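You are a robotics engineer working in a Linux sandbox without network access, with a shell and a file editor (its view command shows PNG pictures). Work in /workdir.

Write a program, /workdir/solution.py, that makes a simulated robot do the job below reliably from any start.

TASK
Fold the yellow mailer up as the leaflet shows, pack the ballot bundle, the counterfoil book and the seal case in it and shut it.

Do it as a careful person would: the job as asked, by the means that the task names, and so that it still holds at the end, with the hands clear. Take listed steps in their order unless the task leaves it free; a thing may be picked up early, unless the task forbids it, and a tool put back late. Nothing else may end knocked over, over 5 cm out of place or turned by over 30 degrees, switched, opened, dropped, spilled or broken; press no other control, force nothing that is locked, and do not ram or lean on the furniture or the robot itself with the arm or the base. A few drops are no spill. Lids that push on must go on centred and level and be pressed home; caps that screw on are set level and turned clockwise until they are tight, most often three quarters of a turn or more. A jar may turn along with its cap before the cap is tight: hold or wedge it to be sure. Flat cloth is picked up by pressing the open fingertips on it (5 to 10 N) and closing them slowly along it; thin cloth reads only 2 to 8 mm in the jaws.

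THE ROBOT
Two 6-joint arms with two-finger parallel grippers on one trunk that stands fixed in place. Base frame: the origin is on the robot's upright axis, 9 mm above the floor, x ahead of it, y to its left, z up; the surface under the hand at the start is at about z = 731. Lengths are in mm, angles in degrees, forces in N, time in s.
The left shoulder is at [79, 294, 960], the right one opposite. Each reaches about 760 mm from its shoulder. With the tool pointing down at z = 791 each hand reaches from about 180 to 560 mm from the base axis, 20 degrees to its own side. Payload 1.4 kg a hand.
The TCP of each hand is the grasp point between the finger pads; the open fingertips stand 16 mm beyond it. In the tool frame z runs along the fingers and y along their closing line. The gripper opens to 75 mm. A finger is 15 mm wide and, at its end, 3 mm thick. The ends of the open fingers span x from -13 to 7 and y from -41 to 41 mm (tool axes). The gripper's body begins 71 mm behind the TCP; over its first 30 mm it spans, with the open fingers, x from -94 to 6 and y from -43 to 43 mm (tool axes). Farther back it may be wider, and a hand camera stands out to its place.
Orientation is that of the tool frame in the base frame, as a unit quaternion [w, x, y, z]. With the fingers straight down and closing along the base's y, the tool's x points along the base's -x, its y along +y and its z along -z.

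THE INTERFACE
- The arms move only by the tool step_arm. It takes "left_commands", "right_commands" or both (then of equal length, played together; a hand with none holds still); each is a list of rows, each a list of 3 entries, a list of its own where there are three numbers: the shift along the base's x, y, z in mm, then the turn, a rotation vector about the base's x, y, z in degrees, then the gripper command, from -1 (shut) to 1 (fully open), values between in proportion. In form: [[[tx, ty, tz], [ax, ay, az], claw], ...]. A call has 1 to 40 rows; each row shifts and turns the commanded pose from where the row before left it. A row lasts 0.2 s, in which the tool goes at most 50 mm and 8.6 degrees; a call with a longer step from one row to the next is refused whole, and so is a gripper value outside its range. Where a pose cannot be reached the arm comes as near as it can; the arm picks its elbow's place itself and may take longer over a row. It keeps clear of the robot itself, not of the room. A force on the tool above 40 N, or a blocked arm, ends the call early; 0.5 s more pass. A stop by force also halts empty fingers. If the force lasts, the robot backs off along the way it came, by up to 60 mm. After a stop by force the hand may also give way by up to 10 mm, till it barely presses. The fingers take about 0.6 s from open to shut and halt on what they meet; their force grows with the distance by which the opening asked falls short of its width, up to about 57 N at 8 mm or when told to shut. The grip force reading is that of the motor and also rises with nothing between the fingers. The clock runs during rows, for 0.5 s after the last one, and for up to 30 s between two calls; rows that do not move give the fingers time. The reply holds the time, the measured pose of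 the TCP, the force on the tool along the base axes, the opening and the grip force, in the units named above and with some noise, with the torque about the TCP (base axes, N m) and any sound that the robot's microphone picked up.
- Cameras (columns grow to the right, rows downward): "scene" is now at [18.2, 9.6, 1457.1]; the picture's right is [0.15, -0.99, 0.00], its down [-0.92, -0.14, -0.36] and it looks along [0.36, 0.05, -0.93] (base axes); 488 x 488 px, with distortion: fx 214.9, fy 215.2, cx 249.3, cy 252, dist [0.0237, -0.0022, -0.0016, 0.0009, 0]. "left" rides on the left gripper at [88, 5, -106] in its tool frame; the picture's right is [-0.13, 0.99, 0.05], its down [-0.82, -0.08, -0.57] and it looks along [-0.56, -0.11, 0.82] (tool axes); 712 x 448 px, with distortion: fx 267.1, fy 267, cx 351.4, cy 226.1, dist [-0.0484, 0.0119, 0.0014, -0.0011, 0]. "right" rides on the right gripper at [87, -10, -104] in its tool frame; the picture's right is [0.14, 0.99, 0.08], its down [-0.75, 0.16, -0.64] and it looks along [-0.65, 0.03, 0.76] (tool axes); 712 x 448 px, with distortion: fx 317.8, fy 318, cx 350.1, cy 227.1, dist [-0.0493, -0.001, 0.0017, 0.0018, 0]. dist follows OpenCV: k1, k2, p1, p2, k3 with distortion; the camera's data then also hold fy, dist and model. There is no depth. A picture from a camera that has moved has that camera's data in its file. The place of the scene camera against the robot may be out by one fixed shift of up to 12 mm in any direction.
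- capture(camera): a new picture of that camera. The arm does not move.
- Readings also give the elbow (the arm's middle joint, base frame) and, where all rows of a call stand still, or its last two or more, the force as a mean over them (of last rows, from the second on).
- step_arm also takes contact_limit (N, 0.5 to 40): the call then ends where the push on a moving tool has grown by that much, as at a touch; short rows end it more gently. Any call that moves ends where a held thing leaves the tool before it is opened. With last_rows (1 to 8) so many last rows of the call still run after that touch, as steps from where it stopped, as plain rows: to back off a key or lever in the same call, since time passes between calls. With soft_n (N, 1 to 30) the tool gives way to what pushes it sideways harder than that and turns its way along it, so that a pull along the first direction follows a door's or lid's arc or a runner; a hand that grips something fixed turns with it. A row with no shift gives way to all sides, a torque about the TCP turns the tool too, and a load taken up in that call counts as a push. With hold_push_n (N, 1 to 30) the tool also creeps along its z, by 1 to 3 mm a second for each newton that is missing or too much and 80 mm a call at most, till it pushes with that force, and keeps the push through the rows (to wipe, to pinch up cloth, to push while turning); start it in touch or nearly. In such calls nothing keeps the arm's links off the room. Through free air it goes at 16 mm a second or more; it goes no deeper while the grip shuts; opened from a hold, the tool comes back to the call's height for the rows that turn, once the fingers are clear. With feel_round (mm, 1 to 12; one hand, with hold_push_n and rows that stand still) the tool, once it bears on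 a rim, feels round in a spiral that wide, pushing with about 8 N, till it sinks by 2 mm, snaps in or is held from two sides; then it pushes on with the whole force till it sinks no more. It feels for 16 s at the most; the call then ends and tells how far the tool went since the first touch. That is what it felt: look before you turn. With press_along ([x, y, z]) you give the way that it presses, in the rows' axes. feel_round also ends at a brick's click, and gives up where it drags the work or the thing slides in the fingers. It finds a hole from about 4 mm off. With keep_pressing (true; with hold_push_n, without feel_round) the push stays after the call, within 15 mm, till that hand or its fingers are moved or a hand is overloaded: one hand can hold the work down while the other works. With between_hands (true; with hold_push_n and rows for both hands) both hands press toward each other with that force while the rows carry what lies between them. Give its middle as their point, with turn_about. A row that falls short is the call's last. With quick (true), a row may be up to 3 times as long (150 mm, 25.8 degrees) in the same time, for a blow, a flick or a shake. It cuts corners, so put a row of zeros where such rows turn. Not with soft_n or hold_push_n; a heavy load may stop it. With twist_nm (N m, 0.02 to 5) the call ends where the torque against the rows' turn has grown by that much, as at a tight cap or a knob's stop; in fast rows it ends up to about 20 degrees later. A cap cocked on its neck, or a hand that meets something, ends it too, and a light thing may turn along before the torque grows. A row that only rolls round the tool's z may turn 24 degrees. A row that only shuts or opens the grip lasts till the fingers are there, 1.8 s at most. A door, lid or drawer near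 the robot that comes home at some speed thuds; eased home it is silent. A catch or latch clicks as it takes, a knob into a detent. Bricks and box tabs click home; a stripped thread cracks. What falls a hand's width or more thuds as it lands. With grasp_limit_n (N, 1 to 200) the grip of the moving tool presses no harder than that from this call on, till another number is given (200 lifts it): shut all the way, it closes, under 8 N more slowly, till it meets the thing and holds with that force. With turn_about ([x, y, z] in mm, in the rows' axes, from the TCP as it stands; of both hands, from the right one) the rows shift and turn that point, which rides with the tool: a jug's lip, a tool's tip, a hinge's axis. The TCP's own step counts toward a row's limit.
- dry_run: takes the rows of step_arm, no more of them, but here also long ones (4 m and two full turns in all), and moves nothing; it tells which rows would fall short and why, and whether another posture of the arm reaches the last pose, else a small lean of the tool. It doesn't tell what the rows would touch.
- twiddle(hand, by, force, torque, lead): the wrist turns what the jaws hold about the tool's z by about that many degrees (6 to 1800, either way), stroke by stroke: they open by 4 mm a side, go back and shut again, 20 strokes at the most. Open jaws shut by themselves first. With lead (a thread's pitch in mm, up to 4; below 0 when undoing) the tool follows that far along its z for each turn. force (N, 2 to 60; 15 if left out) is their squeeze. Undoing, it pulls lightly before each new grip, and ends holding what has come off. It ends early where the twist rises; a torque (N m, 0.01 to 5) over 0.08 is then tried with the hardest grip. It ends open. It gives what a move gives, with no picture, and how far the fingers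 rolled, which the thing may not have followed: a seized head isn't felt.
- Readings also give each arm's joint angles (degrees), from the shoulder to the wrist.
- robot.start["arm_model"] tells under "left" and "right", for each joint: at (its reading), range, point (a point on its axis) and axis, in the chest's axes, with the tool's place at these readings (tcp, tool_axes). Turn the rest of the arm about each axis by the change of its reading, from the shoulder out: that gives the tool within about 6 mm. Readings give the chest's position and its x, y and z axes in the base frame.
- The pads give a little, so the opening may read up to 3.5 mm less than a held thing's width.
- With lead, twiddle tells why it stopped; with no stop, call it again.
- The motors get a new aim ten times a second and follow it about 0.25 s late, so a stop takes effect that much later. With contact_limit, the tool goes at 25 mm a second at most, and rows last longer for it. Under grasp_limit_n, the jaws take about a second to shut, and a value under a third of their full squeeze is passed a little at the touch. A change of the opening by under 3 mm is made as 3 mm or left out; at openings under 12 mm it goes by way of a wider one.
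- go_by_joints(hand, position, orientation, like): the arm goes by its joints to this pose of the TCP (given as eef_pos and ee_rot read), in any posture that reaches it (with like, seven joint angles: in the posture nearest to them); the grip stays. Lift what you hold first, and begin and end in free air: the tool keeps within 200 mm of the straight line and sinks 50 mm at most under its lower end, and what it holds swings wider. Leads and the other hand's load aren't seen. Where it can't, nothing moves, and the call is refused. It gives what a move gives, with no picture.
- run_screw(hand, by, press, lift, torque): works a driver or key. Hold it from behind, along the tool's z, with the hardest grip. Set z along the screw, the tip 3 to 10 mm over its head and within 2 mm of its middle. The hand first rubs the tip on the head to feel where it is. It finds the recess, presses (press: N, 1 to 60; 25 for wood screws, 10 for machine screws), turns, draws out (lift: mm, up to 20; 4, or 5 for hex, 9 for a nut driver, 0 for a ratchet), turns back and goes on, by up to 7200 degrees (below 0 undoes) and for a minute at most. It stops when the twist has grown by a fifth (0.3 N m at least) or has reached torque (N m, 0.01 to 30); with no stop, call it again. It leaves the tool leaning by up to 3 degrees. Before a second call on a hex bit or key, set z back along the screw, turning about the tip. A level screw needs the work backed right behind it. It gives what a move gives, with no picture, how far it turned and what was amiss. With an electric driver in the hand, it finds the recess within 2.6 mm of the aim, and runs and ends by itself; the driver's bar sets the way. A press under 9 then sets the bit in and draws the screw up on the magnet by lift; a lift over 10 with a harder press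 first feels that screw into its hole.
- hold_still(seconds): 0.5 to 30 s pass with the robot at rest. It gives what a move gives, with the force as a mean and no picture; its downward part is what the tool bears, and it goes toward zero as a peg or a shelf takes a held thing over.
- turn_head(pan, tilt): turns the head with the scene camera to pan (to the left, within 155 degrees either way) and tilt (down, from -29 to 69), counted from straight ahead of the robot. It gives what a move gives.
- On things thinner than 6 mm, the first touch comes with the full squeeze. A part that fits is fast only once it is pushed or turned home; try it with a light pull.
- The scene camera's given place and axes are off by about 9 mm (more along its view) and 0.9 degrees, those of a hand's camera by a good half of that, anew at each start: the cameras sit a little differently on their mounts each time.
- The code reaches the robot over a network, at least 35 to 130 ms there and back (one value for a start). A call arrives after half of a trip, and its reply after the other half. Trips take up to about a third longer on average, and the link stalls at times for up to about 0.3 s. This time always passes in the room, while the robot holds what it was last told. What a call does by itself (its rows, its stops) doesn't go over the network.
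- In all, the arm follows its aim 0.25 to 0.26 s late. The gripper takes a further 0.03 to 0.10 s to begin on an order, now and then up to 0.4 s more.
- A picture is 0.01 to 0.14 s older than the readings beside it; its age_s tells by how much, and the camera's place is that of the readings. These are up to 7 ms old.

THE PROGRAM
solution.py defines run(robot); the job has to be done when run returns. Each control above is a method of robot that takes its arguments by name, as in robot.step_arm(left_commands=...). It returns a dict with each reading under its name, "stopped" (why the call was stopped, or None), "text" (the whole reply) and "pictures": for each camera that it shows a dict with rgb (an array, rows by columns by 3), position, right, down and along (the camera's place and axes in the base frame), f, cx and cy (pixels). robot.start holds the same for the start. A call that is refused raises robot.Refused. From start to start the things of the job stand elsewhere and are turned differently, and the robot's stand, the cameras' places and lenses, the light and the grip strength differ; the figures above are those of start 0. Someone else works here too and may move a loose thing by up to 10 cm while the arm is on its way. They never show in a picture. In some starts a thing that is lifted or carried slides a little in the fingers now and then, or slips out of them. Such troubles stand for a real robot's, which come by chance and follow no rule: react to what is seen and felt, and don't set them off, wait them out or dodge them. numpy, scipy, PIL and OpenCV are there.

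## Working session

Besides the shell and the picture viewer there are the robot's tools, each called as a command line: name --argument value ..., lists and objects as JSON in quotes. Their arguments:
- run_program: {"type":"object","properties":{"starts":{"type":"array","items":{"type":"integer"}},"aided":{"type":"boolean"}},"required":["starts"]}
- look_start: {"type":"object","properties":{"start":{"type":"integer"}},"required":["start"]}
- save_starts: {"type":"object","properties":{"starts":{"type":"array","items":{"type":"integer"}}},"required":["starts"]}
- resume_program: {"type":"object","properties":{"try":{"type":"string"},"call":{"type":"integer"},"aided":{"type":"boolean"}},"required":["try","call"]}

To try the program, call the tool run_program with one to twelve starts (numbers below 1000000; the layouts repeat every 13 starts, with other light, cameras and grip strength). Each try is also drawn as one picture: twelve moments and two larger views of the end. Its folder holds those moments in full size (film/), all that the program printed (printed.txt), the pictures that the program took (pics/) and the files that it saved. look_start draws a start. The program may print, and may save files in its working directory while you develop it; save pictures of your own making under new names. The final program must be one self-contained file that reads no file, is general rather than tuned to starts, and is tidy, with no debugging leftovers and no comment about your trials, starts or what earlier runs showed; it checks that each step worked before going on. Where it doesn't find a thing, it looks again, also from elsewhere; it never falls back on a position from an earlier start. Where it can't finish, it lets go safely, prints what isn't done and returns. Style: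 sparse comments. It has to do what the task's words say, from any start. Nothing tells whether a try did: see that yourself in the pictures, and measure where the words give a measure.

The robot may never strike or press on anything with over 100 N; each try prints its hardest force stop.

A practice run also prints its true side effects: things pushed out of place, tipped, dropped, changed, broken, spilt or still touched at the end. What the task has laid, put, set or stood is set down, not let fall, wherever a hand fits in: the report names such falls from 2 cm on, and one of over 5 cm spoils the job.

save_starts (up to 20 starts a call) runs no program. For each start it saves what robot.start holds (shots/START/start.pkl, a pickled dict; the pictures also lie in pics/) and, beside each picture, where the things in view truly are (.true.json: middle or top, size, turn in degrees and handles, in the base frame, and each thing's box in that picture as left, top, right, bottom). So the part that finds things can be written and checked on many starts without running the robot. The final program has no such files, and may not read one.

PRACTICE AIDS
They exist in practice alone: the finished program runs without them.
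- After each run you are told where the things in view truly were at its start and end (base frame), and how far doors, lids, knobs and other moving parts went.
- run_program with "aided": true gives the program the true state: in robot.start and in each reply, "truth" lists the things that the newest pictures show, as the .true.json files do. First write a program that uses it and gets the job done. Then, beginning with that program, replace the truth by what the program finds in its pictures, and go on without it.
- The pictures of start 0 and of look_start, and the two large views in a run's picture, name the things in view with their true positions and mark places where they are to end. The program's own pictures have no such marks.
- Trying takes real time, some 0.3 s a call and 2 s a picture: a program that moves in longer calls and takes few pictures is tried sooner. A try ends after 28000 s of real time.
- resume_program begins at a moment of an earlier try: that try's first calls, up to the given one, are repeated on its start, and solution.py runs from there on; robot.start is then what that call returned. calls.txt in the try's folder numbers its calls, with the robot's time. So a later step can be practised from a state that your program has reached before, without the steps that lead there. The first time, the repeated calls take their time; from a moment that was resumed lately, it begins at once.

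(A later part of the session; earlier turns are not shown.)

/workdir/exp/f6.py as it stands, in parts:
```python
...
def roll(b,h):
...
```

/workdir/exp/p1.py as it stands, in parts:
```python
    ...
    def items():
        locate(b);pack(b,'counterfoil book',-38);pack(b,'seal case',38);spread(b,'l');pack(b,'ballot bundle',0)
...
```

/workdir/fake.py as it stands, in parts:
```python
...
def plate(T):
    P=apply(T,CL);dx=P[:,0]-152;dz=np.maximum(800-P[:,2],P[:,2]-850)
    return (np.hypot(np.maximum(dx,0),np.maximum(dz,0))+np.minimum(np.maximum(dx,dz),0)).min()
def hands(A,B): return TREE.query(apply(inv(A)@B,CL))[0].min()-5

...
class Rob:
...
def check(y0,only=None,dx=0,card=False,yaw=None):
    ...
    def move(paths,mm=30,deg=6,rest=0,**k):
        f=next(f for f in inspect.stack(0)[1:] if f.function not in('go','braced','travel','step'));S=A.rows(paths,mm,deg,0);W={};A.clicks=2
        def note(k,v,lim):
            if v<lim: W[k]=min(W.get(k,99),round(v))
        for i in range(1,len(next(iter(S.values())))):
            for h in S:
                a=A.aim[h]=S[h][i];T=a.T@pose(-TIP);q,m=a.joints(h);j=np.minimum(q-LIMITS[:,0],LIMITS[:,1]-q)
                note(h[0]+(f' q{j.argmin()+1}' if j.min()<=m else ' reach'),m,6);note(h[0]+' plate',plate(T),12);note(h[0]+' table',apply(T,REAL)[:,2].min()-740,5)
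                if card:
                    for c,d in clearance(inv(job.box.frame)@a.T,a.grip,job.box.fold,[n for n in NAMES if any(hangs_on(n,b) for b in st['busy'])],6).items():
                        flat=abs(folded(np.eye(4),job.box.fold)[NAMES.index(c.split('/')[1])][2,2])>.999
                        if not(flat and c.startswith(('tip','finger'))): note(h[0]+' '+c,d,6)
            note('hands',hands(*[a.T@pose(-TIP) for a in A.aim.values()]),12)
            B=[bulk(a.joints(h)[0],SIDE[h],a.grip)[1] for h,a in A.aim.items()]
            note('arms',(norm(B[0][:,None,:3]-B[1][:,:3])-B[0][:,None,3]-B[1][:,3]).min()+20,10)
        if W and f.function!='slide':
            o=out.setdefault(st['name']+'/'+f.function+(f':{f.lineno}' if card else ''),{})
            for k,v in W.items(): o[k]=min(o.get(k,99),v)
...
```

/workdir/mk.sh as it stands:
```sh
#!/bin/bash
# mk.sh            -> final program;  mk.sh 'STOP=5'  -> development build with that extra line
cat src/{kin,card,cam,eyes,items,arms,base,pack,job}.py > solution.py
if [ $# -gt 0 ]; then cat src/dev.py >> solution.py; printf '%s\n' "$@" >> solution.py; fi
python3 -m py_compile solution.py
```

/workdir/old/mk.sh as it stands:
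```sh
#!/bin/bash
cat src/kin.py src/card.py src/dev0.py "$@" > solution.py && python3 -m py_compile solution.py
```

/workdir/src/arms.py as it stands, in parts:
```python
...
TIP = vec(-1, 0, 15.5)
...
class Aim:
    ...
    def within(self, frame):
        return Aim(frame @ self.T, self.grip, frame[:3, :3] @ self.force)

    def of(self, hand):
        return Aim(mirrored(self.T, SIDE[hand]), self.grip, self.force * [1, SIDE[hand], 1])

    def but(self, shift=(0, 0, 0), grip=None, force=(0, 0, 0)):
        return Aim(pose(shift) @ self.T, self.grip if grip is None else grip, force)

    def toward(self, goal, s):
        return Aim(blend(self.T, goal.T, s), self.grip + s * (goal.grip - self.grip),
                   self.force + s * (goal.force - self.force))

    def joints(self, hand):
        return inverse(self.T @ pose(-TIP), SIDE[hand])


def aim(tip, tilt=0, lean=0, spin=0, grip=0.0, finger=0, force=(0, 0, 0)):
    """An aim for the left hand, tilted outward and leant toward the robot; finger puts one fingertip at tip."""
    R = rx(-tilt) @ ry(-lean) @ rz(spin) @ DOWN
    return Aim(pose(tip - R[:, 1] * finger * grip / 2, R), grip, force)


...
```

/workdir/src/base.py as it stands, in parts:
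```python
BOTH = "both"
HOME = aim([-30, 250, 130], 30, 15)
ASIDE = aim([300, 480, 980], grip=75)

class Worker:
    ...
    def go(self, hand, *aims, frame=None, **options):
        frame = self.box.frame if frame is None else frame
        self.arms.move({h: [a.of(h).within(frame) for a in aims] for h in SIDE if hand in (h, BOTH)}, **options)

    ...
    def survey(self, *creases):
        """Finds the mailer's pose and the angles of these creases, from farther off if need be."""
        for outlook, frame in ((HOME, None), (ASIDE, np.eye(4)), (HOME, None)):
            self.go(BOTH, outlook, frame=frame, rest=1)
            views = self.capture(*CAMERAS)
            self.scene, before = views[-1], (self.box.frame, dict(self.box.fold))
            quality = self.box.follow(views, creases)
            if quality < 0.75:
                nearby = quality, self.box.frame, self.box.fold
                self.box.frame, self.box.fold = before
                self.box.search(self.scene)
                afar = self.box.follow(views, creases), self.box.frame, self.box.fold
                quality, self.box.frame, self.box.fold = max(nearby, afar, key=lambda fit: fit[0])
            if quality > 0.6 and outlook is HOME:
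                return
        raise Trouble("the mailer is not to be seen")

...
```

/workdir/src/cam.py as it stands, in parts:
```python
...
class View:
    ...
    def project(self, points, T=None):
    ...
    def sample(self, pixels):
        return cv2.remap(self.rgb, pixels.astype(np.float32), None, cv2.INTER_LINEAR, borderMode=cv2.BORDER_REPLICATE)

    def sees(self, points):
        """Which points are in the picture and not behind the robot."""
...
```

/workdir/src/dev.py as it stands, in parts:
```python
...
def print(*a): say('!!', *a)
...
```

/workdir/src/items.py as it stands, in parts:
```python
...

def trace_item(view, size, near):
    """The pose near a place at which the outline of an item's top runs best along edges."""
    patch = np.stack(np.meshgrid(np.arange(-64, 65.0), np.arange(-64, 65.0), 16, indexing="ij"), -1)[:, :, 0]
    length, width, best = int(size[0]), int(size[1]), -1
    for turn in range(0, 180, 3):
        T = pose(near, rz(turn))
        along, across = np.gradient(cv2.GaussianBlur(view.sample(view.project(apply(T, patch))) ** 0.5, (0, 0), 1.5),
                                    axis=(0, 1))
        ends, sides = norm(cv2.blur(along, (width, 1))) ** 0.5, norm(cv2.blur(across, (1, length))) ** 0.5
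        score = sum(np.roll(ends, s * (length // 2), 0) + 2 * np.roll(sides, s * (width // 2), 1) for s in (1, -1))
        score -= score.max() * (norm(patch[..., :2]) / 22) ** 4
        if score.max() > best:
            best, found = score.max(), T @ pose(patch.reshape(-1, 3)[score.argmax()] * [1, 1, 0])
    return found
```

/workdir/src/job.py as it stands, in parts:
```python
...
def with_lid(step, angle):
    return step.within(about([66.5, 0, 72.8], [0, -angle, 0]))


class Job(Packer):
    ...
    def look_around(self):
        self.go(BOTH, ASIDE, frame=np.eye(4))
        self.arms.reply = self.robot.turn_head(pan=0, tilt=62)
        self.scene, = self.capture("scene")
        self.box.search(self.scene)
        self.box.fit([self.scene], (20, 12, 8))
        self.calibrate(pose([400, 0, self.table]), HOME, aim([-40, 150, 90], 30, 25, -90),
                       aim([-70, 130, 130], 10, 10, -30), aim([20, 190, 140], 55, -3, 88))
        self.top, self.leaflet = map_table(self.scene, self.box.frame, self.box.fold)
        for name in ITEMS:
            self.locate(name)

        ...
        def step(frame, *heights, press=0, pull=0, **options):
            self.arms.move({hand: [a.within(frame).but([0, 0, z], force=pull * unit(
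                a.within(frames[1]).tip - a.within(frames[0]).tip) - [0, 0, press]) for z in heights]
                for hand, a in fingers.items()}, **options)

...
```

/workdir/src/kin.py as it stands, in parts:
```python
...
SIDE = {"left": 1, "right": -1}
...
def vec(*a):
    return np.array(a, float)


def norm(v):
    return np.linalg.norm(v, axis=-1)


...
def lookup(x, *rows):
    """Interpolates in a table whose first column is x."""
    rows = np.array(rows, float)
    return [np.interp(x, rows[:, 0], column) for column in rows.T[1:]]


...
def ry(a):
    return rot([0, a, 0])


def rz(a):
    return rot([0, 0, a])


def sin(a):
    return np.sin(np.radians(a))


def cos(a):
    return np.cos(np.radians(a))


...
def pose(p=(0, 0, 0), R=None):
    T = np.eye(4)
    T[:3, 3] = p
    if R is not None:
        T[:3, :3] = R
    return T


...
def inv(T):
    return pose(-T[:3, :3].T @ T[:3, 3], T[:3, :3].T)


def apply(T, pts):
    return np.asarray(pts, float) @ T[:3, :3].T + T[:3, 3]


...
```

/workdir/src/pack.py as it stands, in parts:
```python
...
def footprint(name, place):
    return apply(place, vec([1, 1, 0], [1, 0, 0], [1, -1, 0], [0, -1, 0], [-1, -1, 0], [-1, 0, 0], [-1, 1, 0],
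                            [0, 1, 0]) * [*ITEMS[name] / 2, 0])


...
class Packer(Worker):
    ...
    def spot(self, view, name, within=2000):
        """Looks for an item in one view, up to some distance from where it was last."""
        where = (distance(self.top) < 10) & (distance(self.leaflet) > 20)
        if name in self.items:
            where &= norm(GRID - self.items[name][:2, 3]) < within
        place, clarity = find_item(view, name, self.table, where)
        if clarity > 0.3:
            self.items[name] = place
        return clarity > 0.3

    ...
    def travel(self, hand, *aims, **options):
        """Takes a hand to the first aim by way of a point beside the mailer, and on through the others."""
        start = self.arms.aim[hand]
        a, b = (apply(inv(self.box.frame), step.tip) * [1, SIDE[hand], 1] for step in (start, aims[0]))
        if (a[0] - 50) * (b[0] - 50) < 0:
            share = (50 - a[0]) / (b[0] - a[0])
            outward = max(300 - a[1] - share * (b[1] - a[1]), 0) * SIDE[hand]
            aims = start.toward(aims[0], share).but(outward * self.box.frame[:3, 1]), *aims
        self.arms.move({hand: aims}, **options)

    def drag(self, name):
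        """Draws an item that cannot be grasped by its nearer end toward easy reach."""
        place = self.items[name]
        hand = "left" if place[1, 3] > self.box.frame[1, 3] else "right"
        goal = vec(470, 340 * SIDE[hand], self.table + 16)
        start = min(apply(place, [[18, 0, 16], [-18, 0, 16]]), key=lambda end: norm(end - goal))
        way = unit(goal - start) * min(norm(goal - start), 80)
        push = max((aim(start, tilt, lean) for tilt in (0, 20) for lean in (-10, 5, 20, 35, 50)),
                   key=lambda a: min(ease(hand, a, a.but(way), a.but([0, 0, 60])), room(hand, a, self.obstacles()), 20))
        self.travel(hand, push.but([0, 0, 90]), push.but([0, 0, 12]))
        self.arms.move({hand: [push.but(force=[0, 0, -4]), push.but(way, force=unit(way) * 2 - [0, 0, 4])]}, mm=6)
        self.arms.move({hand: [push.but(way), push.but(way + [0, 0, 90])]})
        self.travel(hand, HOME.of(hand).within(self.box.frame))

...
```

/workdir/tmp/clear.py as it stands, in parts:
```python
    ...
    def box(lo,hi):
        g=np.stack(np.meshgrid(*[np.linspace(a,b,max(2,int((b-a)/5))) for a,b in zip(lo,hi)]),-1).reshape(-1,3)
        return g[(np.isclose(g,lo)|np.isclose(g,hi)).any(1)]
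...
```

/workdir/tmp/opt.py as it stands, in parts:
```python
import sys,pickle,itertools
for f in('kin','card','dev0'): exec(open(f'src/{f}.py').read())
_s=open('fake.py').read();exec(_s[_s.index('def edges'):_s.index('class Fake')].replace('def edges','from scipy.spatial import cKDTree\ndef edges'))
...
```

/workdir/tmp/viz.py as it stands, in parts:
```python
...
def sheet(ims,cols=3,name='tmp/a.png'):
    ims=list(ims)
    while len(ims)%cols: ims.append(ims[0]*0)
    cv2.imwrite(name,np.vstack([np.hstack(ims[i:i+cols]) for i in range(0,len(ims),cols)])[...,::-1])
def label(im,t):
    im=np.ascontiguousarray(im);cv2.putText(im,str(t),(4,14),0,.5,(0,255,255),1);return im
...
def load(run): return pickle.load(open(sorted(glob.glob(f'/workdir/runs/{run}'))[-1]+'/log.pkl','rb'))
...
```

run_program --starts '[4,5,10]' --aided true

```text
start 4: the program ran to its end; ended at 59 s after 35 calls; force stops 0; side effects: none; picture: runs/070_start4/film.png
truly, at the start (base frame, mm): yellow mailer middle [328.0, 6.0, 737.0], turned -83.0 degrees; ballot bundle middle [310.0, 371.0, 743.0], turned 10.0 degrees; yellow mailer inside top [332.0, 6.0, 738.0], turned -83.0 degrees; counterfoil book middle [461.0, -371.0, 743.0], turned 94.0 degrees; seal case middle [419.0, 287.0, 743.0], turned 99.0 degrees; yellow mailer left wall top middle [306.0, 189.0, 737.0], turned to 0.0 degrees (shut 90.0, open 0.0); yellow mailer left inner wall middle [302.0, 228.0, 737.0], turned to 0.0 degrees (shut 90.0, open 0.0); yellow mailer left outer wall middle [311.0, 150.0, 737.0], turned to 0.0 degrees (shut 90.0, open 0.0); yellow mailer right outer wall middle [345.0, -138.0, 737.0], turned to -0.0 degrees (shut 90.0, open 0.0); yellow mailer left back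 ear middle [413.0, 152.0, 737.0], turned to 0.0 degrees (shut 90.0, open 0.0); yellow mailer right wall top middle [350.0, -178.0, 737.0], turned to 0.0 degrees (shut 90.0, open 0.0); yellow mailer right front ear middle [243.0, -140.0, 737.0], turned to -0.0 degrees (shut 90.0, open 0.0); yellow mailer front wall middle [226.0, -6.0, 737.0], turned to 0.0 degrees (shut 90.0, open 0.0); yellow mailer right back ear middle [445.0, -116.0, 737.0], turned to 0.0 degrees (shut 90.0, open 0.0); yellow mailer back wall middle [431.0, 18.0, 737.0], turned to -0.0 degrees (shut 90.0, open 0.0); yellow mailer right inner wall middle [355.0, -217.0, 737.0], turned to 0.0 degrees (shut 90.0, open 0.0)
truly, at the end (base frame, mm): yellow mailer middle [328.0, 6.0, 737.0], turned -83.0 degrees; ballot bundle middle [349.0, 537.0, 743.0], turned 40.0 degrees; yellow mailer inside top [332.0, 6.0, 738.0], turned -83.0 degrees; counterfoil book middle [461.0, -371.0, 743.0], turned 94.0 degrees; seal case middle [419.0, 287.0, 743.0], turned 99.0 degrees; yellow mailer right inner wall middle [355.0, -217.0, 737.0], turned to 0.0 degrees (shut 90.0, open 0.0); yellow mailer left inner wall middle [302.0, 228.0, 737.0], turned to 0.0 degrees (shut 90.0, open 0.0); yellow mailer right wall top middle [350.0, -178.0, 737.0], turned to 0.0 degrees (shut 90.0, open 0.0); yellow mailer left wall top middle [306.0, 189.0, 737.0], turned to 0.0 degrees (shut 90.0, open 0.0); yellow mailer right outer wall middle [345.0, -138.0, 737.0], turned to -0.0 degrees (shut 90.0, open 0.0); yellow mailer left outer wall middle [311.0, 150.0, 737.0], turned to 0.0 degrees (shut 90.0, open 0.0); yellow mailer left front ear middle [211.0, 128.0, 737.0], turned to -0.0 degrees (shut 90.0, open 0.0);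 yellow mailer right front ear middle [243.0, -140.0, 737.0], turned to -0.0 degrees (shut 90.0, open 0.0); yellow mailer right back ear middle [445.0, -116.0, 737.0], turned to 0.0 degrees (shut 90.0, open 0.0); yellow mailer left back ear middle [413.0, 152.0, 737.0], turned to 0.0 degrees (shut 90.0, open 0.0); yellow mailer right lid wing middle [547.0, -94.0, 737.0], turned to 0.0 degrees (shut 90.0, open 0.0)
truly, parts that move: yellow mailer left wall top turns from 90 (shut) to 0 (open) degrees: 0 at the start, 0 to 0 on the way, 0 at the end; yellow mailer left inner wall turns from 90 (shut) to 0 (open) degrees: 0 at the start, 0 to 0 on the way, 0 at the end; yellow mailer left outer wall turns from 90 (shut) to 0 (open) degrees: 0 at the start, 0 to 0 on the way, 0 at the end; yellow mailer right outer wall turns from 90 (shut) to 0 (open) degrees: -0 at the start, -0 to -0 on the way, -0 at the end; yellow mailer left back ear turns from 90 (shut) to 0 (open) degrees: 0 at the start, 0 to 0 on the way, 0 at the end; yellow mailer right wall top turns from 90 (shut) to 0 (open) degrees: 0 at the start, 0 to 0 on the way, 0 at the end; yellow mailer right front ear turns from 90 (shut) to 0 (open) degrees: -0 at the start, -0 to -0 on the way, -0 at the end; yellow mailer front wall turns from 90 (shut) to 0 (open) degrees: 0 at the start, 0 to 0 on the way, 0 at the end

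start 5: the program ran to its end; ended at 173 s after 119 calls; force stops 0; side effects: none; picture: runs/070_start5/film.png
truly, at the start (base frame, mm): yellow mailer middle [403.0, -46.0, 748.0], turned -87.0 degrees; ballot bundle middle [501.0, 243.0, 755.0], turned -57.0 degrees; yellow mailer inside top [407.0, -45.0, 750.0], turned -87.0 degrees; counterfoil book middle [681.0, 256.0, 755.0], turned 109.0 degrees; seal case middle [340.0, -484.0, 755.0], turned 71.0 degrees; yellow mailer left front ear middle [295.0, 84.0, 748.0], turned to -0.0 degrees (shut 90.0, open 0.0); yellow mailer right front ear middle [308.0, -186.0, 748.0], turned to -0.0 degrees (shut 90.0, open 0.0); yellow mailer right outer wall middle [410.0, -190.0, 748.0], turned to 0.0 degrees (shut 90.0, open 0.0); yellow mailer right wall top middle [412.0, -230.0, 748.0], turned to 0.0 degrees (shut 90.0, open 0.0); yellow mailer left outer wall middle [396.0, 99.0, 748.0], turned to 0.0 degrees (shut 90.0, open 0.0); yellow mailer left wall top middle [394.0, 139.0, 748.0], turned to 0.0 degrees (shut 90.0, open 0.0); yellow mailer right inner wall middle [414.0, -270.0, 748.0], turned to 0.0 degrees (shut 90.0, open 0.0); yellow mailer left inner wall middle [392.0, 178.0, 748.0], turned to 0.0 degrees (shut 90.0, open 0.0); yellow mailer front wall middle [300.0, -51.0, 748.0], turned to 0.0 degrees (shut 90.0, open 0.0); yellow mailer right back ear middle [511.0, -175.0, 748.0], turned to 0.0 degrees (shut 90.0, open 0.0); yellow mailer left back ear middle [498.0, 94.0, 748.0], turned to 0.0 degrees (shut 90.0, open 0.0)
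truly, at the end (base frame, mm): yellow mailer middle [366.0, 0.0, 748.0], turned -90.0 degrees; ballot bundle middle [510.0, 442.0, 755.0], turned 18.0 degrees; yellow mailer inside top [370.0, 1.0, 750.0], turned -90.0 degrees; counterfoil book middle [595.0, 373.0, 755.0], turned -172.0 degrees; seal case middle [340.0, -484.0, 755.0], turned 71.0 degrees; yellow mailer right inner wall middle [366.0, -224.0, 748.0], turned to 0.0 degrees (shut 90.0, open 0.0); yellow mailer left inner wall middle [365.0, 225.0, 748.0], turned to 0.1 degrees (shut 90.0, open 0.0); yellow mailer right wall top middle [366.0, -184.0, 748.0], turned to -0.0 degrees (shut 90.0, open 0.0); yellow mailer left wall top middle [365.0, 185.0, 748.0], turned to -0.1 degrees (shut 90.0, open 0.0); yellow mailer right outer wall middle [366.0, -145.0, 748.0], turned to 0.0 degrees (shut 90.0, open 0.0); yellow mailer left outer wall middle [365.0, 146.0, 748.0], turned to 0.0 degrees (shut 90.0, open 0.0); yellow mailer right front ear middle [264.0, -135.0, 748.0], turned to 0.0 degrees (shut 90.0, open 0.0); yellow mailer left front ear middle [264.0, 135.0, 748.0], turned to 0.0 degrees (shut 90.0, open 0.0); yellow mailer right back ear middle [468.0, -134.0, 748.0], turned to 0.0 degrees (shut 90.0, open 0.0); yellow mailer left back ear middle [467.0, 136.0, 748.0], turned to 0.0 degrees (shut 90.0, open 0.0); yellow mailer front wall middle [263.0, 0.0, 748.0], turned to 0.0 degrees (shut 90.0, open 0.0)
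truly, parts that move: yellow mailer left front ear turns from 90 (shut) to 0 (open) degrees: -0 at the start, -0 to -0 on the way, 0 at the end; yellow mailer right front ear turns from 90 (shut) to 0 (open) degrees: -0 at the start, -0 to -0 on the way, 0 at the end; yellow mailer right outer wall turns from 90 (shut) to 0 (open) degrees: 0 at the start, 0 to 0 on the way, 0 at the end; yellow mailer right wall top turns from 90 (shut) to 0 (open) degrees: 0 at the start, -0.1 to 0 on the way, -0 at the end; yellow mailer left outer wall turns from 90 (shut) to 0 (open) degrees: 0 at the start, 0 to 0 on the way, 0 at the end; yellow mailer left wall top turns from 90 (shut) to 0 (open) degrees: 0 at the start, -0.1 to 0 on the way, -0.1 at the end; yellow mailer right inner wall turns from 90 (shut) to 0 (open) degrees: 0 at the start, 0 to 0.1 on the way, 0 at the end; yellow mailer left inner wall turns from 90 (shut) to 0 (open) degrees: 0 at the start, 0 to 0.1 on the way, 0.1 at the end

start 10: the program ran to its end; ended at 62 s after 35 calls; force stops 0; side effects: none; picture: runs/070_start10/film.png
truly, at the start (base frame, mm): yellow mailer middle [423.0, 74.0, 742.0], turned 138.0 degrees; ballot bundle middle [580.0, 318.0, 749.0], turned 157.0 degrees; yellow mailer inside top [420.0, 71.0, 744.0], turned 138.0 degrees; counterfoil book middle [425.0, -389.0, 749.0], turned -175.0 degrees; seal case middle [436.0, 374.0, 749.0], turned 131.0 degrees; yellow mailer lid middle [285.0, -77.0, 742.0], turned to -0.0 degrees (shut 90.0, open 0.0); yellow mailer right lid wing middle [193.0, 6.0, 742.0], turned to 0.0 degrees (shut 90.0, open 0.0); yellow mailer back wall middle [353.0, -2.0, 742.0], turned to -0.0 degrees (shut 90.0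, open 0.0); yellow mailer right back ear middle [254.0, 90.0, 742.0], turned to 0.0 degrees (shut 90.0, open 0.0); yellow mailer tuck flap middle [220.0, -150.0, 742.0], turned to -0.0 degrees (shut 90.0, open 0.0); yellow mailer left lid wing middle [377.0, -161.0, 742.0], turned to 0.0 degrees (shut 90.0, open 0.0); yellow mailer left back ear middle [455.0, -92.0, 742.0], turned to 0.0 degrees (shut 90.0, open 0.0); yellow mailer right outer wall middle [315.0, 172.0, 742.0], turned to -0.0 degrees (shut 90.0, open 0.0); yellow mailer right wall top middle [286.0, 198.0, 742.0], turned to 0.0 degrees (shut 90.0, open 0.0); yellow mailer right inner wall middle [256.0, 225.0, 742.0], turned to 0.0 degrees (shut 90.0, open 0.0); yellow mailer left outer wall middle [530.0, -23.0, 742.0], turned to -0.0 degrees (shut 90.0, open 0.0)
truly, at the end (base frame, mm): yellow mailer middle [423.0, 74.0, 742.0], turned 138.0 degrees; ballot bundle middle [580.0, 318.0, 749.0], turned 157.0 degrees; yellow mailer inside top [420.0, 71.0, 744.0], turned 138.0 degrees; counterfoil book middle [425.0, -389.0, 749.0], turned -175.0 degrees; seal case middle [500.0, 401.0, 749.0], turned -167.0 degrees; yellow mailer front wall middle [492.0, 151.0, 742.0], turned to 0.0 degrees (shut 90.0, open 0.0); yellow mailer left front ear middle [591.0, 59.0, 742.0], turned to -0.0 degrees (shut 90.0, open 0.0); yellow mailer right front ear middle [391.0, 240.0, 742.0], turned to -0.0 degrees (shut 90.0, open 0.0); yellow mailer left lid wing middle [377.0, -161.0, 742.0], turned to 0.0 degrees (shut 90.0, open 0.0); yellow mailer left outer wall middle [530.0, -23.0, 742.0], turned to -0.0 degrees (shut 90.0, open 0.0); yellow mailer right outer wall middle [315.0, 172.0, 742.0], turned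 to -0.0 degrees (shut 90.0, open 0.0); yellow mailer left back ear middle [455.0, -92.0, 742.0], turned to 0.0 degrees (shut 90.0, open 0.0); yellow mailer left wall top middle [560.0, -50.0, 742.0], turned to 0.0 degrees (shut 90.0, open 0.0); yellow mailer right wall top middle [286.0, 198.0, 742.0], turned to 0.0 degrees (shut 90.0, open 0.0); yellow mailer back wall middle [353.0, -2.0, 742.0], turned to -0.0 degrees (shut 90.0, open 0.0); yellow mailer lid middle [285.0, -77.0, 742.0], turned to -0.0 degrees (shut 90.0, open 0.0)
truly, parts that move: yellow mailer lid turns from 90 (shut) to 0 (open) degrees: -0 at the start, -0 to -0 on the way, -0 at the end; yellow mailer right lid wing turns from 90 (shut) to 0 (open) degrees: 0 at the start, 0 to 0 on the way, 0 at the end; yellow mailer back wall turns from 90 (shut) to 0 (open) degrees: -0 at the start, -0 to -0 on the way, -0 at the end; yellow mailer right back ear turns from 90 (shut) to 0 (open) degrees: 0 at the start, 0 to 0 on the way, 0 at the end; yellow mailer tuck flap turns from 90 (shut) to 0 (open) degrees: -0 at the start, -0 to -0 on the way, -0 at the end; yellow mailer left lid wing turns from 90 (shut) to 0 (open) degrees: 0 at the start, 0 to 0 on the way, 0 at the end; yellow mailer left back ear turns from 90 (shut) to 0 (open) degrees: 0 at the start, 0 to 0 on the way, 0 at the end; yellow mailer right outer wall turns from 90 (shut) to 0 (open) degrees: -0 at the start, -0 to -0 on the way, -0 at the end
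```

```bash
cd /workdir && cat runs/070_start5/out.txt | cut -c1-170; for n in 4 10; do tail -7 runs/070_start$n/out.txt | cut -c1-170; done
```

```text
-- 0 find the things
  1 look_around l[-100 480 238]e[-1 2 -3]F[-2 -2 -1]g75 r[-100 480 238]e[-1 3 -1]F[-2 -2 -1]g75 box[3 -46 3] 
  4 calibrate l[-23 288 128]e[-3 0 -3]F[-1 0 1]g75 r[-53 211 128]e[0 -1 -1]F[0 1 1]g75 box[-8 -9 0] 
  7 calibrate l[-39 189 88]e[0 0 3]F[0 0 1]g75 r[-57 110 88]e[-1 -1 2]F[1 1 1]g75 box[-8 -9 0] 
  10 calibrate l[-70 171 128]e[-1 0 -2]F[-2 1 0]g75 r[-86 88 128]e[0 0 -1]F[-2 0 -1]g75 box[-8 -9 0] 
  13 calibrate l[23 226 138]e[-1 0 0]F[0 1 1]g75 r[0 154 138]e[-2 0 -5]F[0 1 0]g75 box[-8 -9 0] 
 * 15 spot scene ballot bundle True [498 236 123] err [5 -6 0]
 * 15 spot scene counterfoil book True [677 252 111] err [-3 5 2]
 * 15 spot scene seal case True [331 -479 69] err [2 10 -2]
gauge [-1 -4 0] [ 0.   0.2  0.  -2.6 -0.7  0.9 -0.1 -1.6 -1.9 -0.   0.1  0.  -8.6 -0.1 -0.1] [-0.   0.5  0.3  3.7  2.4 -0.8 -1.2 -0.4  6.1  0.1 -0.  -0.  17.   1.1 -0.4]
== 0 call 16 t=24
-- 1 clear a space
 * 16 spot scene counterfoil book True [677 252 111] err [3 4 2]
  17 drag l[283 306 26]e[-2 0 0]F[1 0 0]g0 box[0 0 0] 
  19 drag l[209 336 14]e[-13 -2 -14]F[4 -2 2]g0 box[0 0 0] 
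  20 drag l[209 336 104]e[-1 0 0]F[2 0 -2]g0 box[0 0 0] 
  21 drag l[-30 250 130]e[0 0 2]F[2 0 0]g0 box[0 0 0] 
  22 survey l[-30 250 130]e[-1 -1 2]F[1 0 0]g0 r[-30 250 130]e[-1 -1 1]F[2 1 0]g0 box[0 0 0] 
 * 25 see 0.98 [402 -51 3] box[0 0 0]
 * 25 spot scene counterfoil book True [638 327 105] err [2 4 -1]
  26 drag l[250 383 26]e[-2 -1 -2]F[0 0 0]g0 box[0 0 0] 
  28 drag l[170 385 14]e[0 -2 2]F[3 -1 4]g0 box[0 0 0] 
  29 drag l[170 385 104]e[-1 -1 -1]F[1 -1 -1]g0 box[0 0 0] 
  30 drag l[-30 250 130]e[1 0 -1]F[2 0 0]g0 box[0 0 0] 
  31 survey l[-30 250 130]e[1 0 0]F[2 1 0]g0 r[-30 250 130]e[-1 0 1]F[1 -1 0]g0 box[0 0 0] 
 * 34 see 0.98 [402 -51 3] box[0 1 0]
 * 34 spot scene counterfoil book True [597 299 18] err [-29 -17 -90]
  35 pick l[209 340 58]e[-1 -1 0]F[-1 0 0]g75 box[0 1 0] 
 * 36 spot left counterfoil book True [570 320 108] err [-2 3 0]
!! put the counterfoil book aside: the counterfoil book has moved
  37 let_go l[208 339 59]e[-1 -1 -1]F[-3 1 1]g75 box[0 1 0] 
  38 let_go r[-31 250 131]e[0 0 0]F[2 1 0]g15 box[0 1 0] 
  39 let_go l[184 331 101]e[1 -1 0]F[4 0 -1]g75 box[0 1 0] 
  40 let_go r[-44 274 173]e[-1 1 1]F[1 -1 -1]g15 box[0 1 0] 
  41 let_go l[186 360 130]e[0 -2 0]F[1 -1 0]g75 box[0 1 0] 
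  42 let_go r[-46 305 174]e[-1 1 -1]F[-2 -1 -2]g15 box[0 1 0] 
  43 survey l[-30 250 130]e[0 1 2]F[1 0 1]g0 r[-30 250 130]e[-1 -1 -2]F[0 0 0]g0 box[0 1 0] 
 * 46 see 0.98 [402 -51 3] box[0 0 0]
 * 46 spot scene counterfoil book True [597 299 15] err [-29 -17 87]
  47 pick l[209 339 58]e[1 1 -1]F[-1 0 1]g75 box[0 0 0] 
 * 48 spot left counterfoil book True [570 320 108] err [-2 3 0]
  49 pick l[185 365 58]e[-2 -1 -1]F[1 0 1]g75 box[0 0 0] 
 * 50 spot left counterfoil book True [571 330 108] err [8 -1 0]
  51 pick l[187 375 34]e[-1 -1 -1]F[0 0 1]g75 box[0 0 0] 
  52 pick l[187 376 4]e[0 -1 -1]F[0 0 0]g75 box[0 0 0] 
  53 pick l[187 376 4]e[-1 -1 -3]F[-2 -1 0]g46 box[0 0 0] 
  54 pick l[187 376 104]e[-1 0 -6]F[-4 -1 -1]g46 box[0 0 0] 
  55 park l[207 409 54]e[-5 -1 -5]F[-2 0 1]g46 box[0 0 0] 
  56 put l[207 409 38]e[-3 -1 -5]F[0 0 1]g46 box[0 0 0] 
  57 put l[209 409 2]e[-3 -1 -1]F[1 0 0]g46 box[0 0 0] 
  58 put l[209 409 2]e[-3 -1 -1]F[0 0 1]g52 box[0 0 0] 
  59 put l[209 409 104]e[-1 -1 -1]F[1 -1 0]g52 box[0 0 0] 
  60 park l[-30 250 130]e[-1 -1 1]F[3 1 0]g9 box[0 0 0] 
  61 survey l[-30 250 130]e[-2 -3 2]F[2 1 0]g0 r[-30 250 130]e[-1 -1 -2]F[1 1 1]g0 box[0 0 0] 
 * 64 see 0.98 [402 -51 3] box[0 0 0]
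 * 64 spot scene ballot bundle True [500 233 123] err [4 -4 0]
  65 pick l[110 281 58]e[-1 0 -1]F[1 0 1]g75 box[0 0 0] 
 * 66 spot left ballot bundle True [499 242 123] err [-4 0 0]
  67 pick l[109 290 34]e[-2 -1 -2]F[0 -1 1]g75 box[0 0 0] 
  68 pick l[110 291 4]e[-2 0 -3]F[0 0 1]g75 box[0 0 0] 
  69 pick l[110 291 4]e[-2 0 -3]F[0 -1 1]g54 box[0 0 0] 
  70 pick l[110 291 104]e[-2 -1 -2]F[-2 -1 -1]g54 box[0 0 0] 
  71 park l[126 484 54]e[-2 -3 -2]F[0 0 -1]g54 box[0 0 0] 
  72 put l[126 484 38]e[-5 -2 -3]F[0 -1 0]g54 box[0 0 0] 
  73 put l[130 486 2]e[-5 -2 -2]F[0 0 2]g54 box[0 0 0] 
  74 put l[130 486 2]e[-5 -2 -2]F[0 -1 0]g60 box[0 0 0] 
  75 put l[130 486 104]e[0 0 -2]F[-1 -1 -1]g60 box[0 0 0] 
  76 park l[-30 250 130]e[0 -2 1]F[2 1 0]g21 box[0 0 0] 
  77 survey l[-30 250 130]e[-1 -3 2]F[1 0 1]g0 r[-30 250 130]e[-1 -1 -2]F[-1 1 0]g0 box[0 0 0] 
 * 80 see 0.98 [403 -51 3] box[0 0 0]
== 1 call 81 t=132
-- 2 lay the mailer straight
  82 stroke l[-5 195 40]e[-4 0 -3]F[0 0 2]g0 r[-5 195 40]e[-1 -1 -2]F[0 0 0]g0 box[0 0 0] 
  84 stroke l[-5 195 10]e[-6 0 -4]F[0 1 2]g0 r[-5 195 10]e[-3 0 -1]F[-1 0 1]g0 box[0 0 0] 
  85 stroke l[-5 195 1]e[-8 3 -1]F[-1 3 10]g0 r[-5 195 1]e[-8 1 -2]F[-1 0 8]g0 box[0 0 0] 
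  86 stroke l[-35 248 1]e[-2 3 -1]F[2 -2 4]g0 r[-54 142 1]e[-5 3 0]F[2 3 4]g0 box[-28 40 -3] 
  87 stroke l[-35 248 70]e[1 0 1]F[0 -1 -1]g0 r[-54 142 70]e[1 1 1]F[-1 0 -2]g0 box[-28 40 -3] 
  88 survey l[-30 250 130]e[0 -1 1]F[2 0 0]g0 r[-30 250 130]e[0 1 -2]F[-2 -2 0]g0 box[-28 40 -3] 
 * 91 see 0.98 [372 -13 0] box[0 1 -1]
  92 stroke l[-5 195 40]e[-3 -1 -2]F[0 1 2]g0 r[-5 195 40]e[-4 0 -2]F[0 0 1]g0 box[0 1 -1] 
  94 stroke l[-5 195 10]e[-4 -1 -2]F[1 0 2]g0 r[-5 195 10]e[-5 0 0]F[0 0 2]g0 box[0 1 -1] 
  95 stroke l[-5 195 1]e[-8 2 -1]F[-1 1 10]g0 r[-5 195 1]e[-11 3 -1]F[-2 1 9]g0 box[0 1 -1] 
  96 stroke l[-16 208 1]e[-4 2 -1]F[3 -2 5]g0 r[-18 182 1]e[-9 3 0]F[3 3 5]g0 box[-7 9 -1] 
  97 stroke l[-16 208 70]e[2 0 0]F[-1 1 0]g0 r[-18 182 70]e[0 1 1]F[0 -1 0]g0 box[-7 9 -1] 
  98 survey l[-30 250 130]e[0 -1 0]F[1 0 0]g0 r[-30 250 130]e[0 0 1]F[0 -1 -1]g0 box[-7 9 -1] 
 * 101 see 0.98 [365 -4 0] box[0 0 0]
== 2 call 102 t=153
-- 3 check the hands against the cameras
  103 calibrate l[-25 140 40]e[-2 0 -2]F[-2 2 0]g75 r[-25 140 40]e[3 -2 0]F[-1 1 0]g75 box[0 0 0] 
  106 calibrate l[0 150 90]e[-1 -1 0]F[2 -1 -1]g75 r[0 150 90]e[-1 0 0]F[1 -1 1]g75 box[0 0 0] 
  109 calibrate l[110 160 70]e[-1 -1 -2]F[-3 -1 1]g75 r[110 160 70]e[0 1 0]F[-2 0 1]g75 box[0 0 0] 
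  112 calibrate l[-30 170 70]e[0 -1 0]F[1 0 -2]g75 r[-30 170 70]e[-1 0 2]F[1 1 -1]g75 box[0 0 0] 
  115 survey l[-30 250 130]e[3 0 1]F[0 0 -1]g15 r[-30 250 130]e[1 0 3]F[0 -1 -1]g0 box[1 0 0] 
 * 118 see 0.98 [365 -5 0] box[1 0 0]
gauge [-1 -5 2] [ 0.   0.  -0.1 -2.1 -0.8  0.9 -0.7 -1.6 -0.4 -0.1  0.1  0.1 -9.1 -0.2  0.5] [-0.1 -0.   0.5  4.3  2.4 -0.6 -2.2 -0.8  6.5 -0.   0.1 -0.2 17.6  1.2 -1.1]
== 3 call 119 t=173
DONE
END  wall 163
  32 let_go r[67 249 166]e[1 1 3]F[-2 -1 0]g75 box[0 0 0] 
  33 let_go l[-37 313 172]e[1 0 -3]F[0 -2 -1]g35 box[0 0 0] 
  34 let_go r[65 280 169]e[1 1 2]F[-2 -2 0]g75 box[0 0 0] 
  >> 35 ["left hand out of reach, approached as far as the arm can: row 13 (row 13: the arm would meet the robot's body; short by 4.0 mm and 0.0 degrees)"]
  35 survey l[-30 266 144]e[0 0 0]F[-1 1 1]g8 r[-7 257 142]e[0 0 0]F[1 1 0]g18 box[0 0 0] 
FAILED 1 clear a space a pose is out of reach
END  wall 51
  >> 33 ['left hand out of reach, approached as far as the arm can: row 2 (row 2: joint 4 at its end (1 is at the shoulder); short by 13.0 mm and 0.0 degrees)']
  33 let_go l[-121 1 110]e[0 0 0]F[-1 3 0]g39 box[0 0 0] 
  34 let_go r[257 -212 155]e[0 -3 -1]F[0 2 0]g75 box[0 0 0] 
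  >> 35 ['left hand out of reach, approached as far as the arm can: row 1 (row 1: joint 4 at its end (1 is at the shoulder); short by 7.0 mm and 2.0 degrees)']
  35 survey l[-118 1 108]e[0 0 0]F[1 -1 -1]g36 r[242 -189 156]e[0 0 0]F[-1 -3 0]g71 box[0 0 0] 
FAILED 1 clear a space a pose is out of reach
END  wall 53
```

```bash
cd /workdir && cat > tmp/ed.py <<'E'
def sub(f,a,b,n=1):
    f=f if '/' in f or '.' in f else f'src/{f}.py'
    s=open(f).read();assert s.count(a)==n,(f,a,s.count(a));open(f,'w').write(s.replace(a,b))
E
cat > tmp/u8.py <<'E'
exec(open('tmp/viz.py').read())
ims=[]
for r,ns in(('070_start5',(48,50,66)),('070_start10',(18,)),('070_start4',(18,))):
    L=load(r)
    for e in L:
        if e['n'] in ns and e['call']=='capture':
            p=list(e['reply']['pictures'].values())[0];ims.append(label(cv2.resize((255*(p['rgb'][::-1,::-1]/255)**.7).astype(np.uint8)[120:,130:580],None,fx=1,fy=1),e['n']))
sheet(ims,3)
E
python3 tmp/u8.py
```

```text
(no output)
```

View /workdir/tmp/a.png

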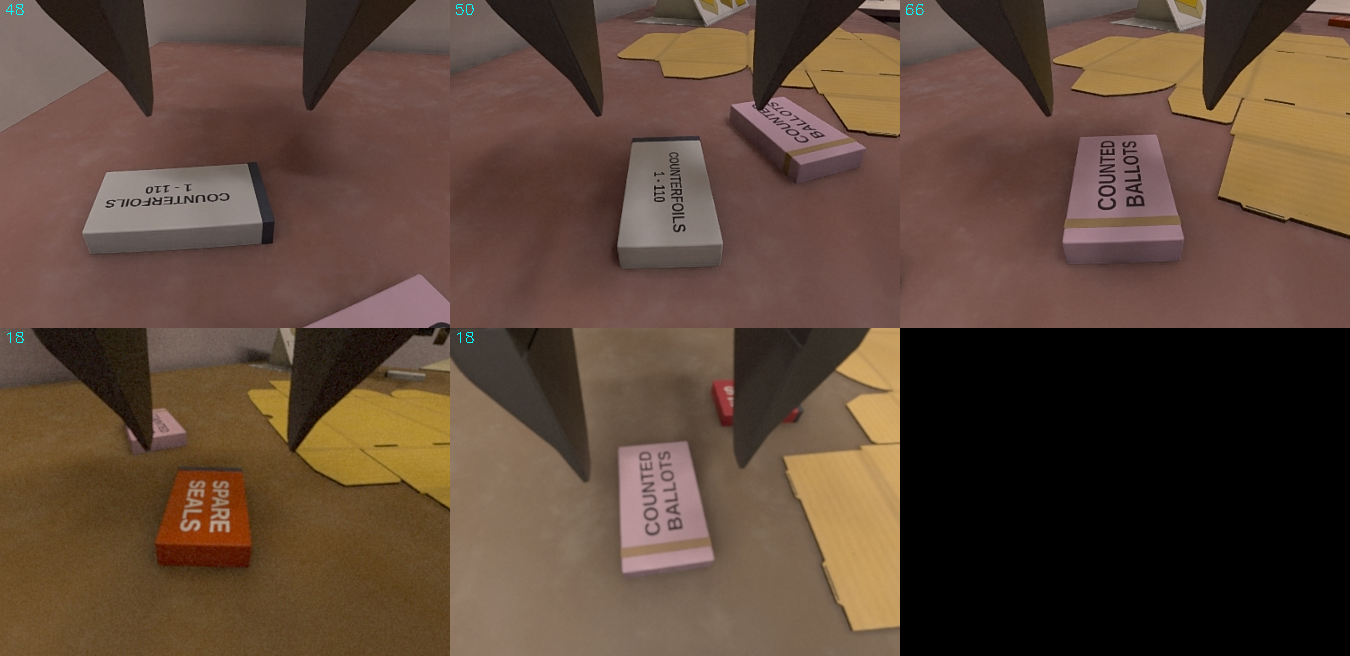

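```bash
cd /workdir && python3 - <<'E'
exec(open('tmp/ed.py').read())
s=open('src/items.py').read();s=s[:s.index('def trace_item')]+'''def trace_item(view, size, near):
    """The pose near a place at which an item's edges run best along those in the view."""
    patch = np.stack(np.meshgrid(np.arange(-80, 81.0), np.arange(-60, 61.0), 16, indexing="ij"), -1)[:, :, 0]
    best = -1
    for turn in range(0, 180, 3):
        T, score = pose(near, rz(turn)), 0
        eye = apply(inv(T), view.eye)
        picture = cv2.GaussianBlur(view.sample(view.project(apply(T, patch))) ** 0.5, (0, 0), 1.5)
        for axis, window in enumerate([(int(size[1]), 1), (1, int(size[0]))]):
            strength = (1 + axis) * norm(cv2.blur(np.gradient(picture, axis=axis), window)) ** 0.5
            for s in (1, -1):
                flank = max(s * eye[axis] - size[axis] / 2, 0) * 16 / eye[2]
                score += sum(np.roll(strength, -s * round(size[axis] / 2 + extra), axis) for extra in (0, flank))
        score -= score.max() * (norm(patch[..., :2]) / 30) ** 4
        if score.max() > best:
            best, found = score.max(), T @ pose(patch.reshape(-1, 3)[score.argmax()] * [1, 1, 0])
    return found
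''';open('src/items.py','w').write(s)
sub('base','''HOME = aim([-30, 250, 130], 30, 15)
ASIDE = aim([300, 480, 980], grip=75)''','''HOME = aim([375, 250, 875], 30, 15)
ASIDE = aim([300, 480, 980], grip=75)
ROOM = np.eye(4)''')
sub('base','''        frame = self.box.frame if frame is None else frame
        self.arms.move({h: [a.of(h).within(frame) for a in aims] for h in SIDE if hand in (h, BOTH)}, **options)''','''        frames = [ROOM if a in (HOME, ASIDE) else self.box.frame if frame is None else frame for a in aims]
        self.arms.move({h: [a.of(h).within(T) for a, T in zip(aims, frames)] for h in SIDE if hand in (h, BOTH)},
                       **options)''')
sub('base','''        for outlook, frame in ((HOME, None), (ASIDE, np.eye(4)), (HOME, None)):
            self.go(BOTH, outlook, frame=frame, rest=1)''','''        for outlook in (HOME, ASIDE, HOME):
            self.go(BOTH, outlook, rest=1)''')
sub('pack','HOME.of(hand).within(self.box.frame)','HOME.of(hand)',2)
sub('pack','frame=np.eye(4)','frame=ROOM')
sub('pack','''        if clarity > 0.3:
            self.items[name] = place
        return clarity > 0.3''','''        if clarity < 0.3 or view.sees(footprint(name, place) + [0, 0, 16]).mean() < (0.6 if view.camera in SIDE else 1):
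            return False
        self.items[name] = place
        return True''')
sub('pack','''        a, b = (apply(inv(self.box.frame), step.tip) * [1, SIDE[hand], 1] for step in (start, aims[0]))
        if (a[0] - 50) * (b[0] - 50) < 0:
            share = (50 - a[0]) / (b[0] - a[0])
            outward = max(300 - a[1] - share * (b[1] - a[1]), 0) * SIDE[hand]
            aims = start.toward(aims[0], share).but(outward * self.box.frame[:3, 1]), *aims''','''        a, b = ((step.tip - self.box.frame[:3, 3] - [50, 0, 0]) * [1, SIDE[hand], 1] for step in (start, aims[0]))
        if a[0] * b[0] < 0 and self.box.fold["back"] > 45:
            share = a[0] / (a[0] - b[0])
            outward = max(300 - a[1] - share * (b[1] - a[1]), 0) * SIDE[hand]
            aims = start.toward(aims[0], share).but([0, outward, 0]), *aims''')
sub('job','self.go(BOTH, ASIDE, frame=np.eye(4))','self.go(BOTH, ASIDE)')
sub('job','self.table]), HOME, aim([-40','self.table]), aim([-30, 230, 150], 30, 15), aim([-40')
sub('job','pull=3,','pull=4.5,')
sub('fake.py',"plate(T),12)","plate(T),25)");sub('fake.py',"A.aim.values()]),12)","A.aim.values()]),25)")
sub('fake.py',"if not(flat and c.startswith(('tip','finger')))","if not((flat or A.aim[h].grip==0 and ('front' in c or 'outer' in c or 'inner' in c)) and c.startswith(('tip','finger')))")
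sub('fake.py',"(f':{f.lineno}' if card else '')","f':{f.lineno-f.frame.f_code.co_firstlineno}'")
E
./mk.sh 'STOP=9'; python3 fake.py 'check(0)'
cat > tmp/u9.py <<'E'
__name__='x';exec(open('fake.py').read())
import builtins,itertools
def test(name,x,others,spots):
    R=[]
    for p,o in spots:
        a=aim(p,*o).of('right');d=min(hands(a.T@pose(-TIP),b.T@pose(-TIP)) for b in others)
        m=min(a.but([0,0,z]).within(pose([x,y,741],rz(y/15))).joints('right')[1] for y in(0,60) for z in(0,70))
        R.append((round(min(d/2,m)),round(d),round(m),p,o))
    builtins.print(name,sorted(R,reverse=True)[:8])
W=[aim([210,96.7+64*cos(a)-30,64*sin(a)],12,14,0,20,1) for a in(0,30,55)]
test('wing',360,W,[([u,v,1],o) for u in(160,175) for v in(20,50,70) for o in itertools.product((15,25),(10,20),(-30,0,30))])
E
python3 tmp/u9.py
```

```text
0 lift_wing/lift_wing:18 {'hands': 3}
0 lift_wing/leave:2 {'hands': 3}
0 raise_front/raise_front:10 {'l plate': 17}
0 raise_front/raise_front:11 {'l plate': 16}
0 raise_front/raise_front:12 {'l plate': 18, 'hands': 15}
0 raise_front/raise_front:13 {'hands': 5}
0 raise_front/raise_front:14 {'hands': 5}
0 fold_earsr/fold_ears:12 {'hands': 24}
0 fold_earsl/fold_ears:12 {'hands': 24}
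0 shut/shut:14 {'r q4': 5}
0 shut/shut:17 {'hands': 9}
0 shut/shut:18 {'hands': 4}
0 shut/shut:20 {'hands': 4}
wing [(40, 80, 59, [160, 70, 1], (25, 20, 30)), (38, 77, 58, [175, 70, 1], (25, 20, 30)), (36, 71, 59, [160, 70, 1], (25, 20, 0)), (35, 76, 35, [160, 70, 1], (25, 10, 30)), (35, 70, 50, [175, 70, 1], (25, 20, 0)), (33, 66, 53, [160, 70, 1], (15, 20, 30)), (31, 62, 57, [160, 50, 1], (25, 20, 30)), (31, 62, 45, [175, 70, 1], (15, 20, 30))]
```

```bash
cd /workdir && sed -i '/^W=\[aim/,$d' tmp/u9.py && cat >> tmp/u9.py <<'E'
def outside(angle):
    out, normal = vec(-cos(angle), 0, sin(angle)), vec(sin(angle), 0, cos(angle))
    r, gap, tilt, lean, rise = lookup(angle, (20, 67, 13, 30, 29, 50), (50, 62, 9, 30, 33, 25),(80, 58, 2, 30, 35, 0), (120, 60, 2, 30, 35, -40), (150, 60, 2, 25, 35, -80))
    return aim(vec(-66.5, 28, 0) + r * out - gap * normal, tilt, lean, -90, 20, -1)
W=[outside(a).but([d,0,z]) for a,d,z in((115,35,0),(130,28,-5),(150,15,-10),(158,15,-20))]
test('front',405,W,[([75,15,1],(25,10,-30))])
test('front',405,W,[([u,v,1],o) for u in(60,75,100,125) for v in(15,30) for o in itertools.product((15,25,35),(0,10,20),(-90,-60,-30,0,30))])
def spanning(lid, angle, slack,v=40,t=35):
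    turn = min(lid, 30);grip = (40 * sin(angle) + 3) / cos(turn) + slack
    tip = vec(66.5 - 40 * sin(angle) + 1.5 * cos(angle), v, 202.2 + 40 * cos(angle) + 1.5 * sin(angle))
    return with_lid(aim([0, 0, 0], t, 0, -90, grip, -1).within(pose(tip, ry(turn))), lid)
for v,t in((40,35),(48,40)):
    S=spanning(70,120,-2,v,t);W=[S,S.but(-60*S.T[:3,2])]
    test('shut',410,W,[([-13,v,102],o) for v in(40,55) for o in itertools.product((40,50),(-10,0,10),(-90,-70,-40,0))])
    builtins.print([round(spanning(l,120,0,v,t).of('right').within(pose([410,0,741])).joints('right')[1]) for l in(0,30,45,70)])
E
python3 tmp/u9.py
```

```text
front [(1, 3, 34, [75, 15, 1], (25, 10, -30))]
front [(19, 45, 19, [125, 30, 1], (35, 10, 0)), (17, 35, 17, [125, 30, 1], (35, 10, -30)), (17, 33, 56, [125, 30, 1], (35, 20, 0)), (16, 33, 43, [100, 30, 1], (35, 10, 0)), (15, 30, 23, [75, 30, 1], (35, 0, 0)), (14, 33, 14, [125, 15, 1], (35, 10, 0)), (14, 28, 25, [125, 30, 1], (35, 10, -60)), (13, 26, 57, [125, 30, 1], (35, 20, -30))]
shut [(28, 56, 35, [-13, 55, 102], (50, -10, -90)), (25, 50, 40, [-13, 55, 102], (50, 0, 0)), (25, 50, 31, [-13, 55, 102], (50, -10, 0)), (25, 49, 46, [-13, 55, 102], (50, 10, 0)), (24, 49, 31, [-13, 55, 102], (50, -10, -40)), (24, 47, 41, [-13, 55, 102], (50, 0, -40)), (23, 46, 56, [-13, 55, 102], (40, 10, 0)), (23, 46, 43, [-13, 55, 102], (50, 0, -90))]
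[30, 45, 58, 29]
shut [(35, 74, 35, [-13, 55, 102], (50, -10, -90)), (32, 64, 43, [-13, 55, 102], (50, 0, -90)), (32, 63, 33, [-13, 55, 102], (50, -10, -70)), (31, 63, 31, [-13, 55, 102], (50, -10, -40)), (31, 61, 41, [-13, 55, 102], (50, 0, -40)), (30, 60, 46, [-13, 55, 102], (50, 10, 0)), (30, 60, 40, [-13, 55, 102], (50, 0, 0)), (30, 60, 31, [-13, 55, 102], (50, -10, 0))]
[35, 49, 54, 25]
```

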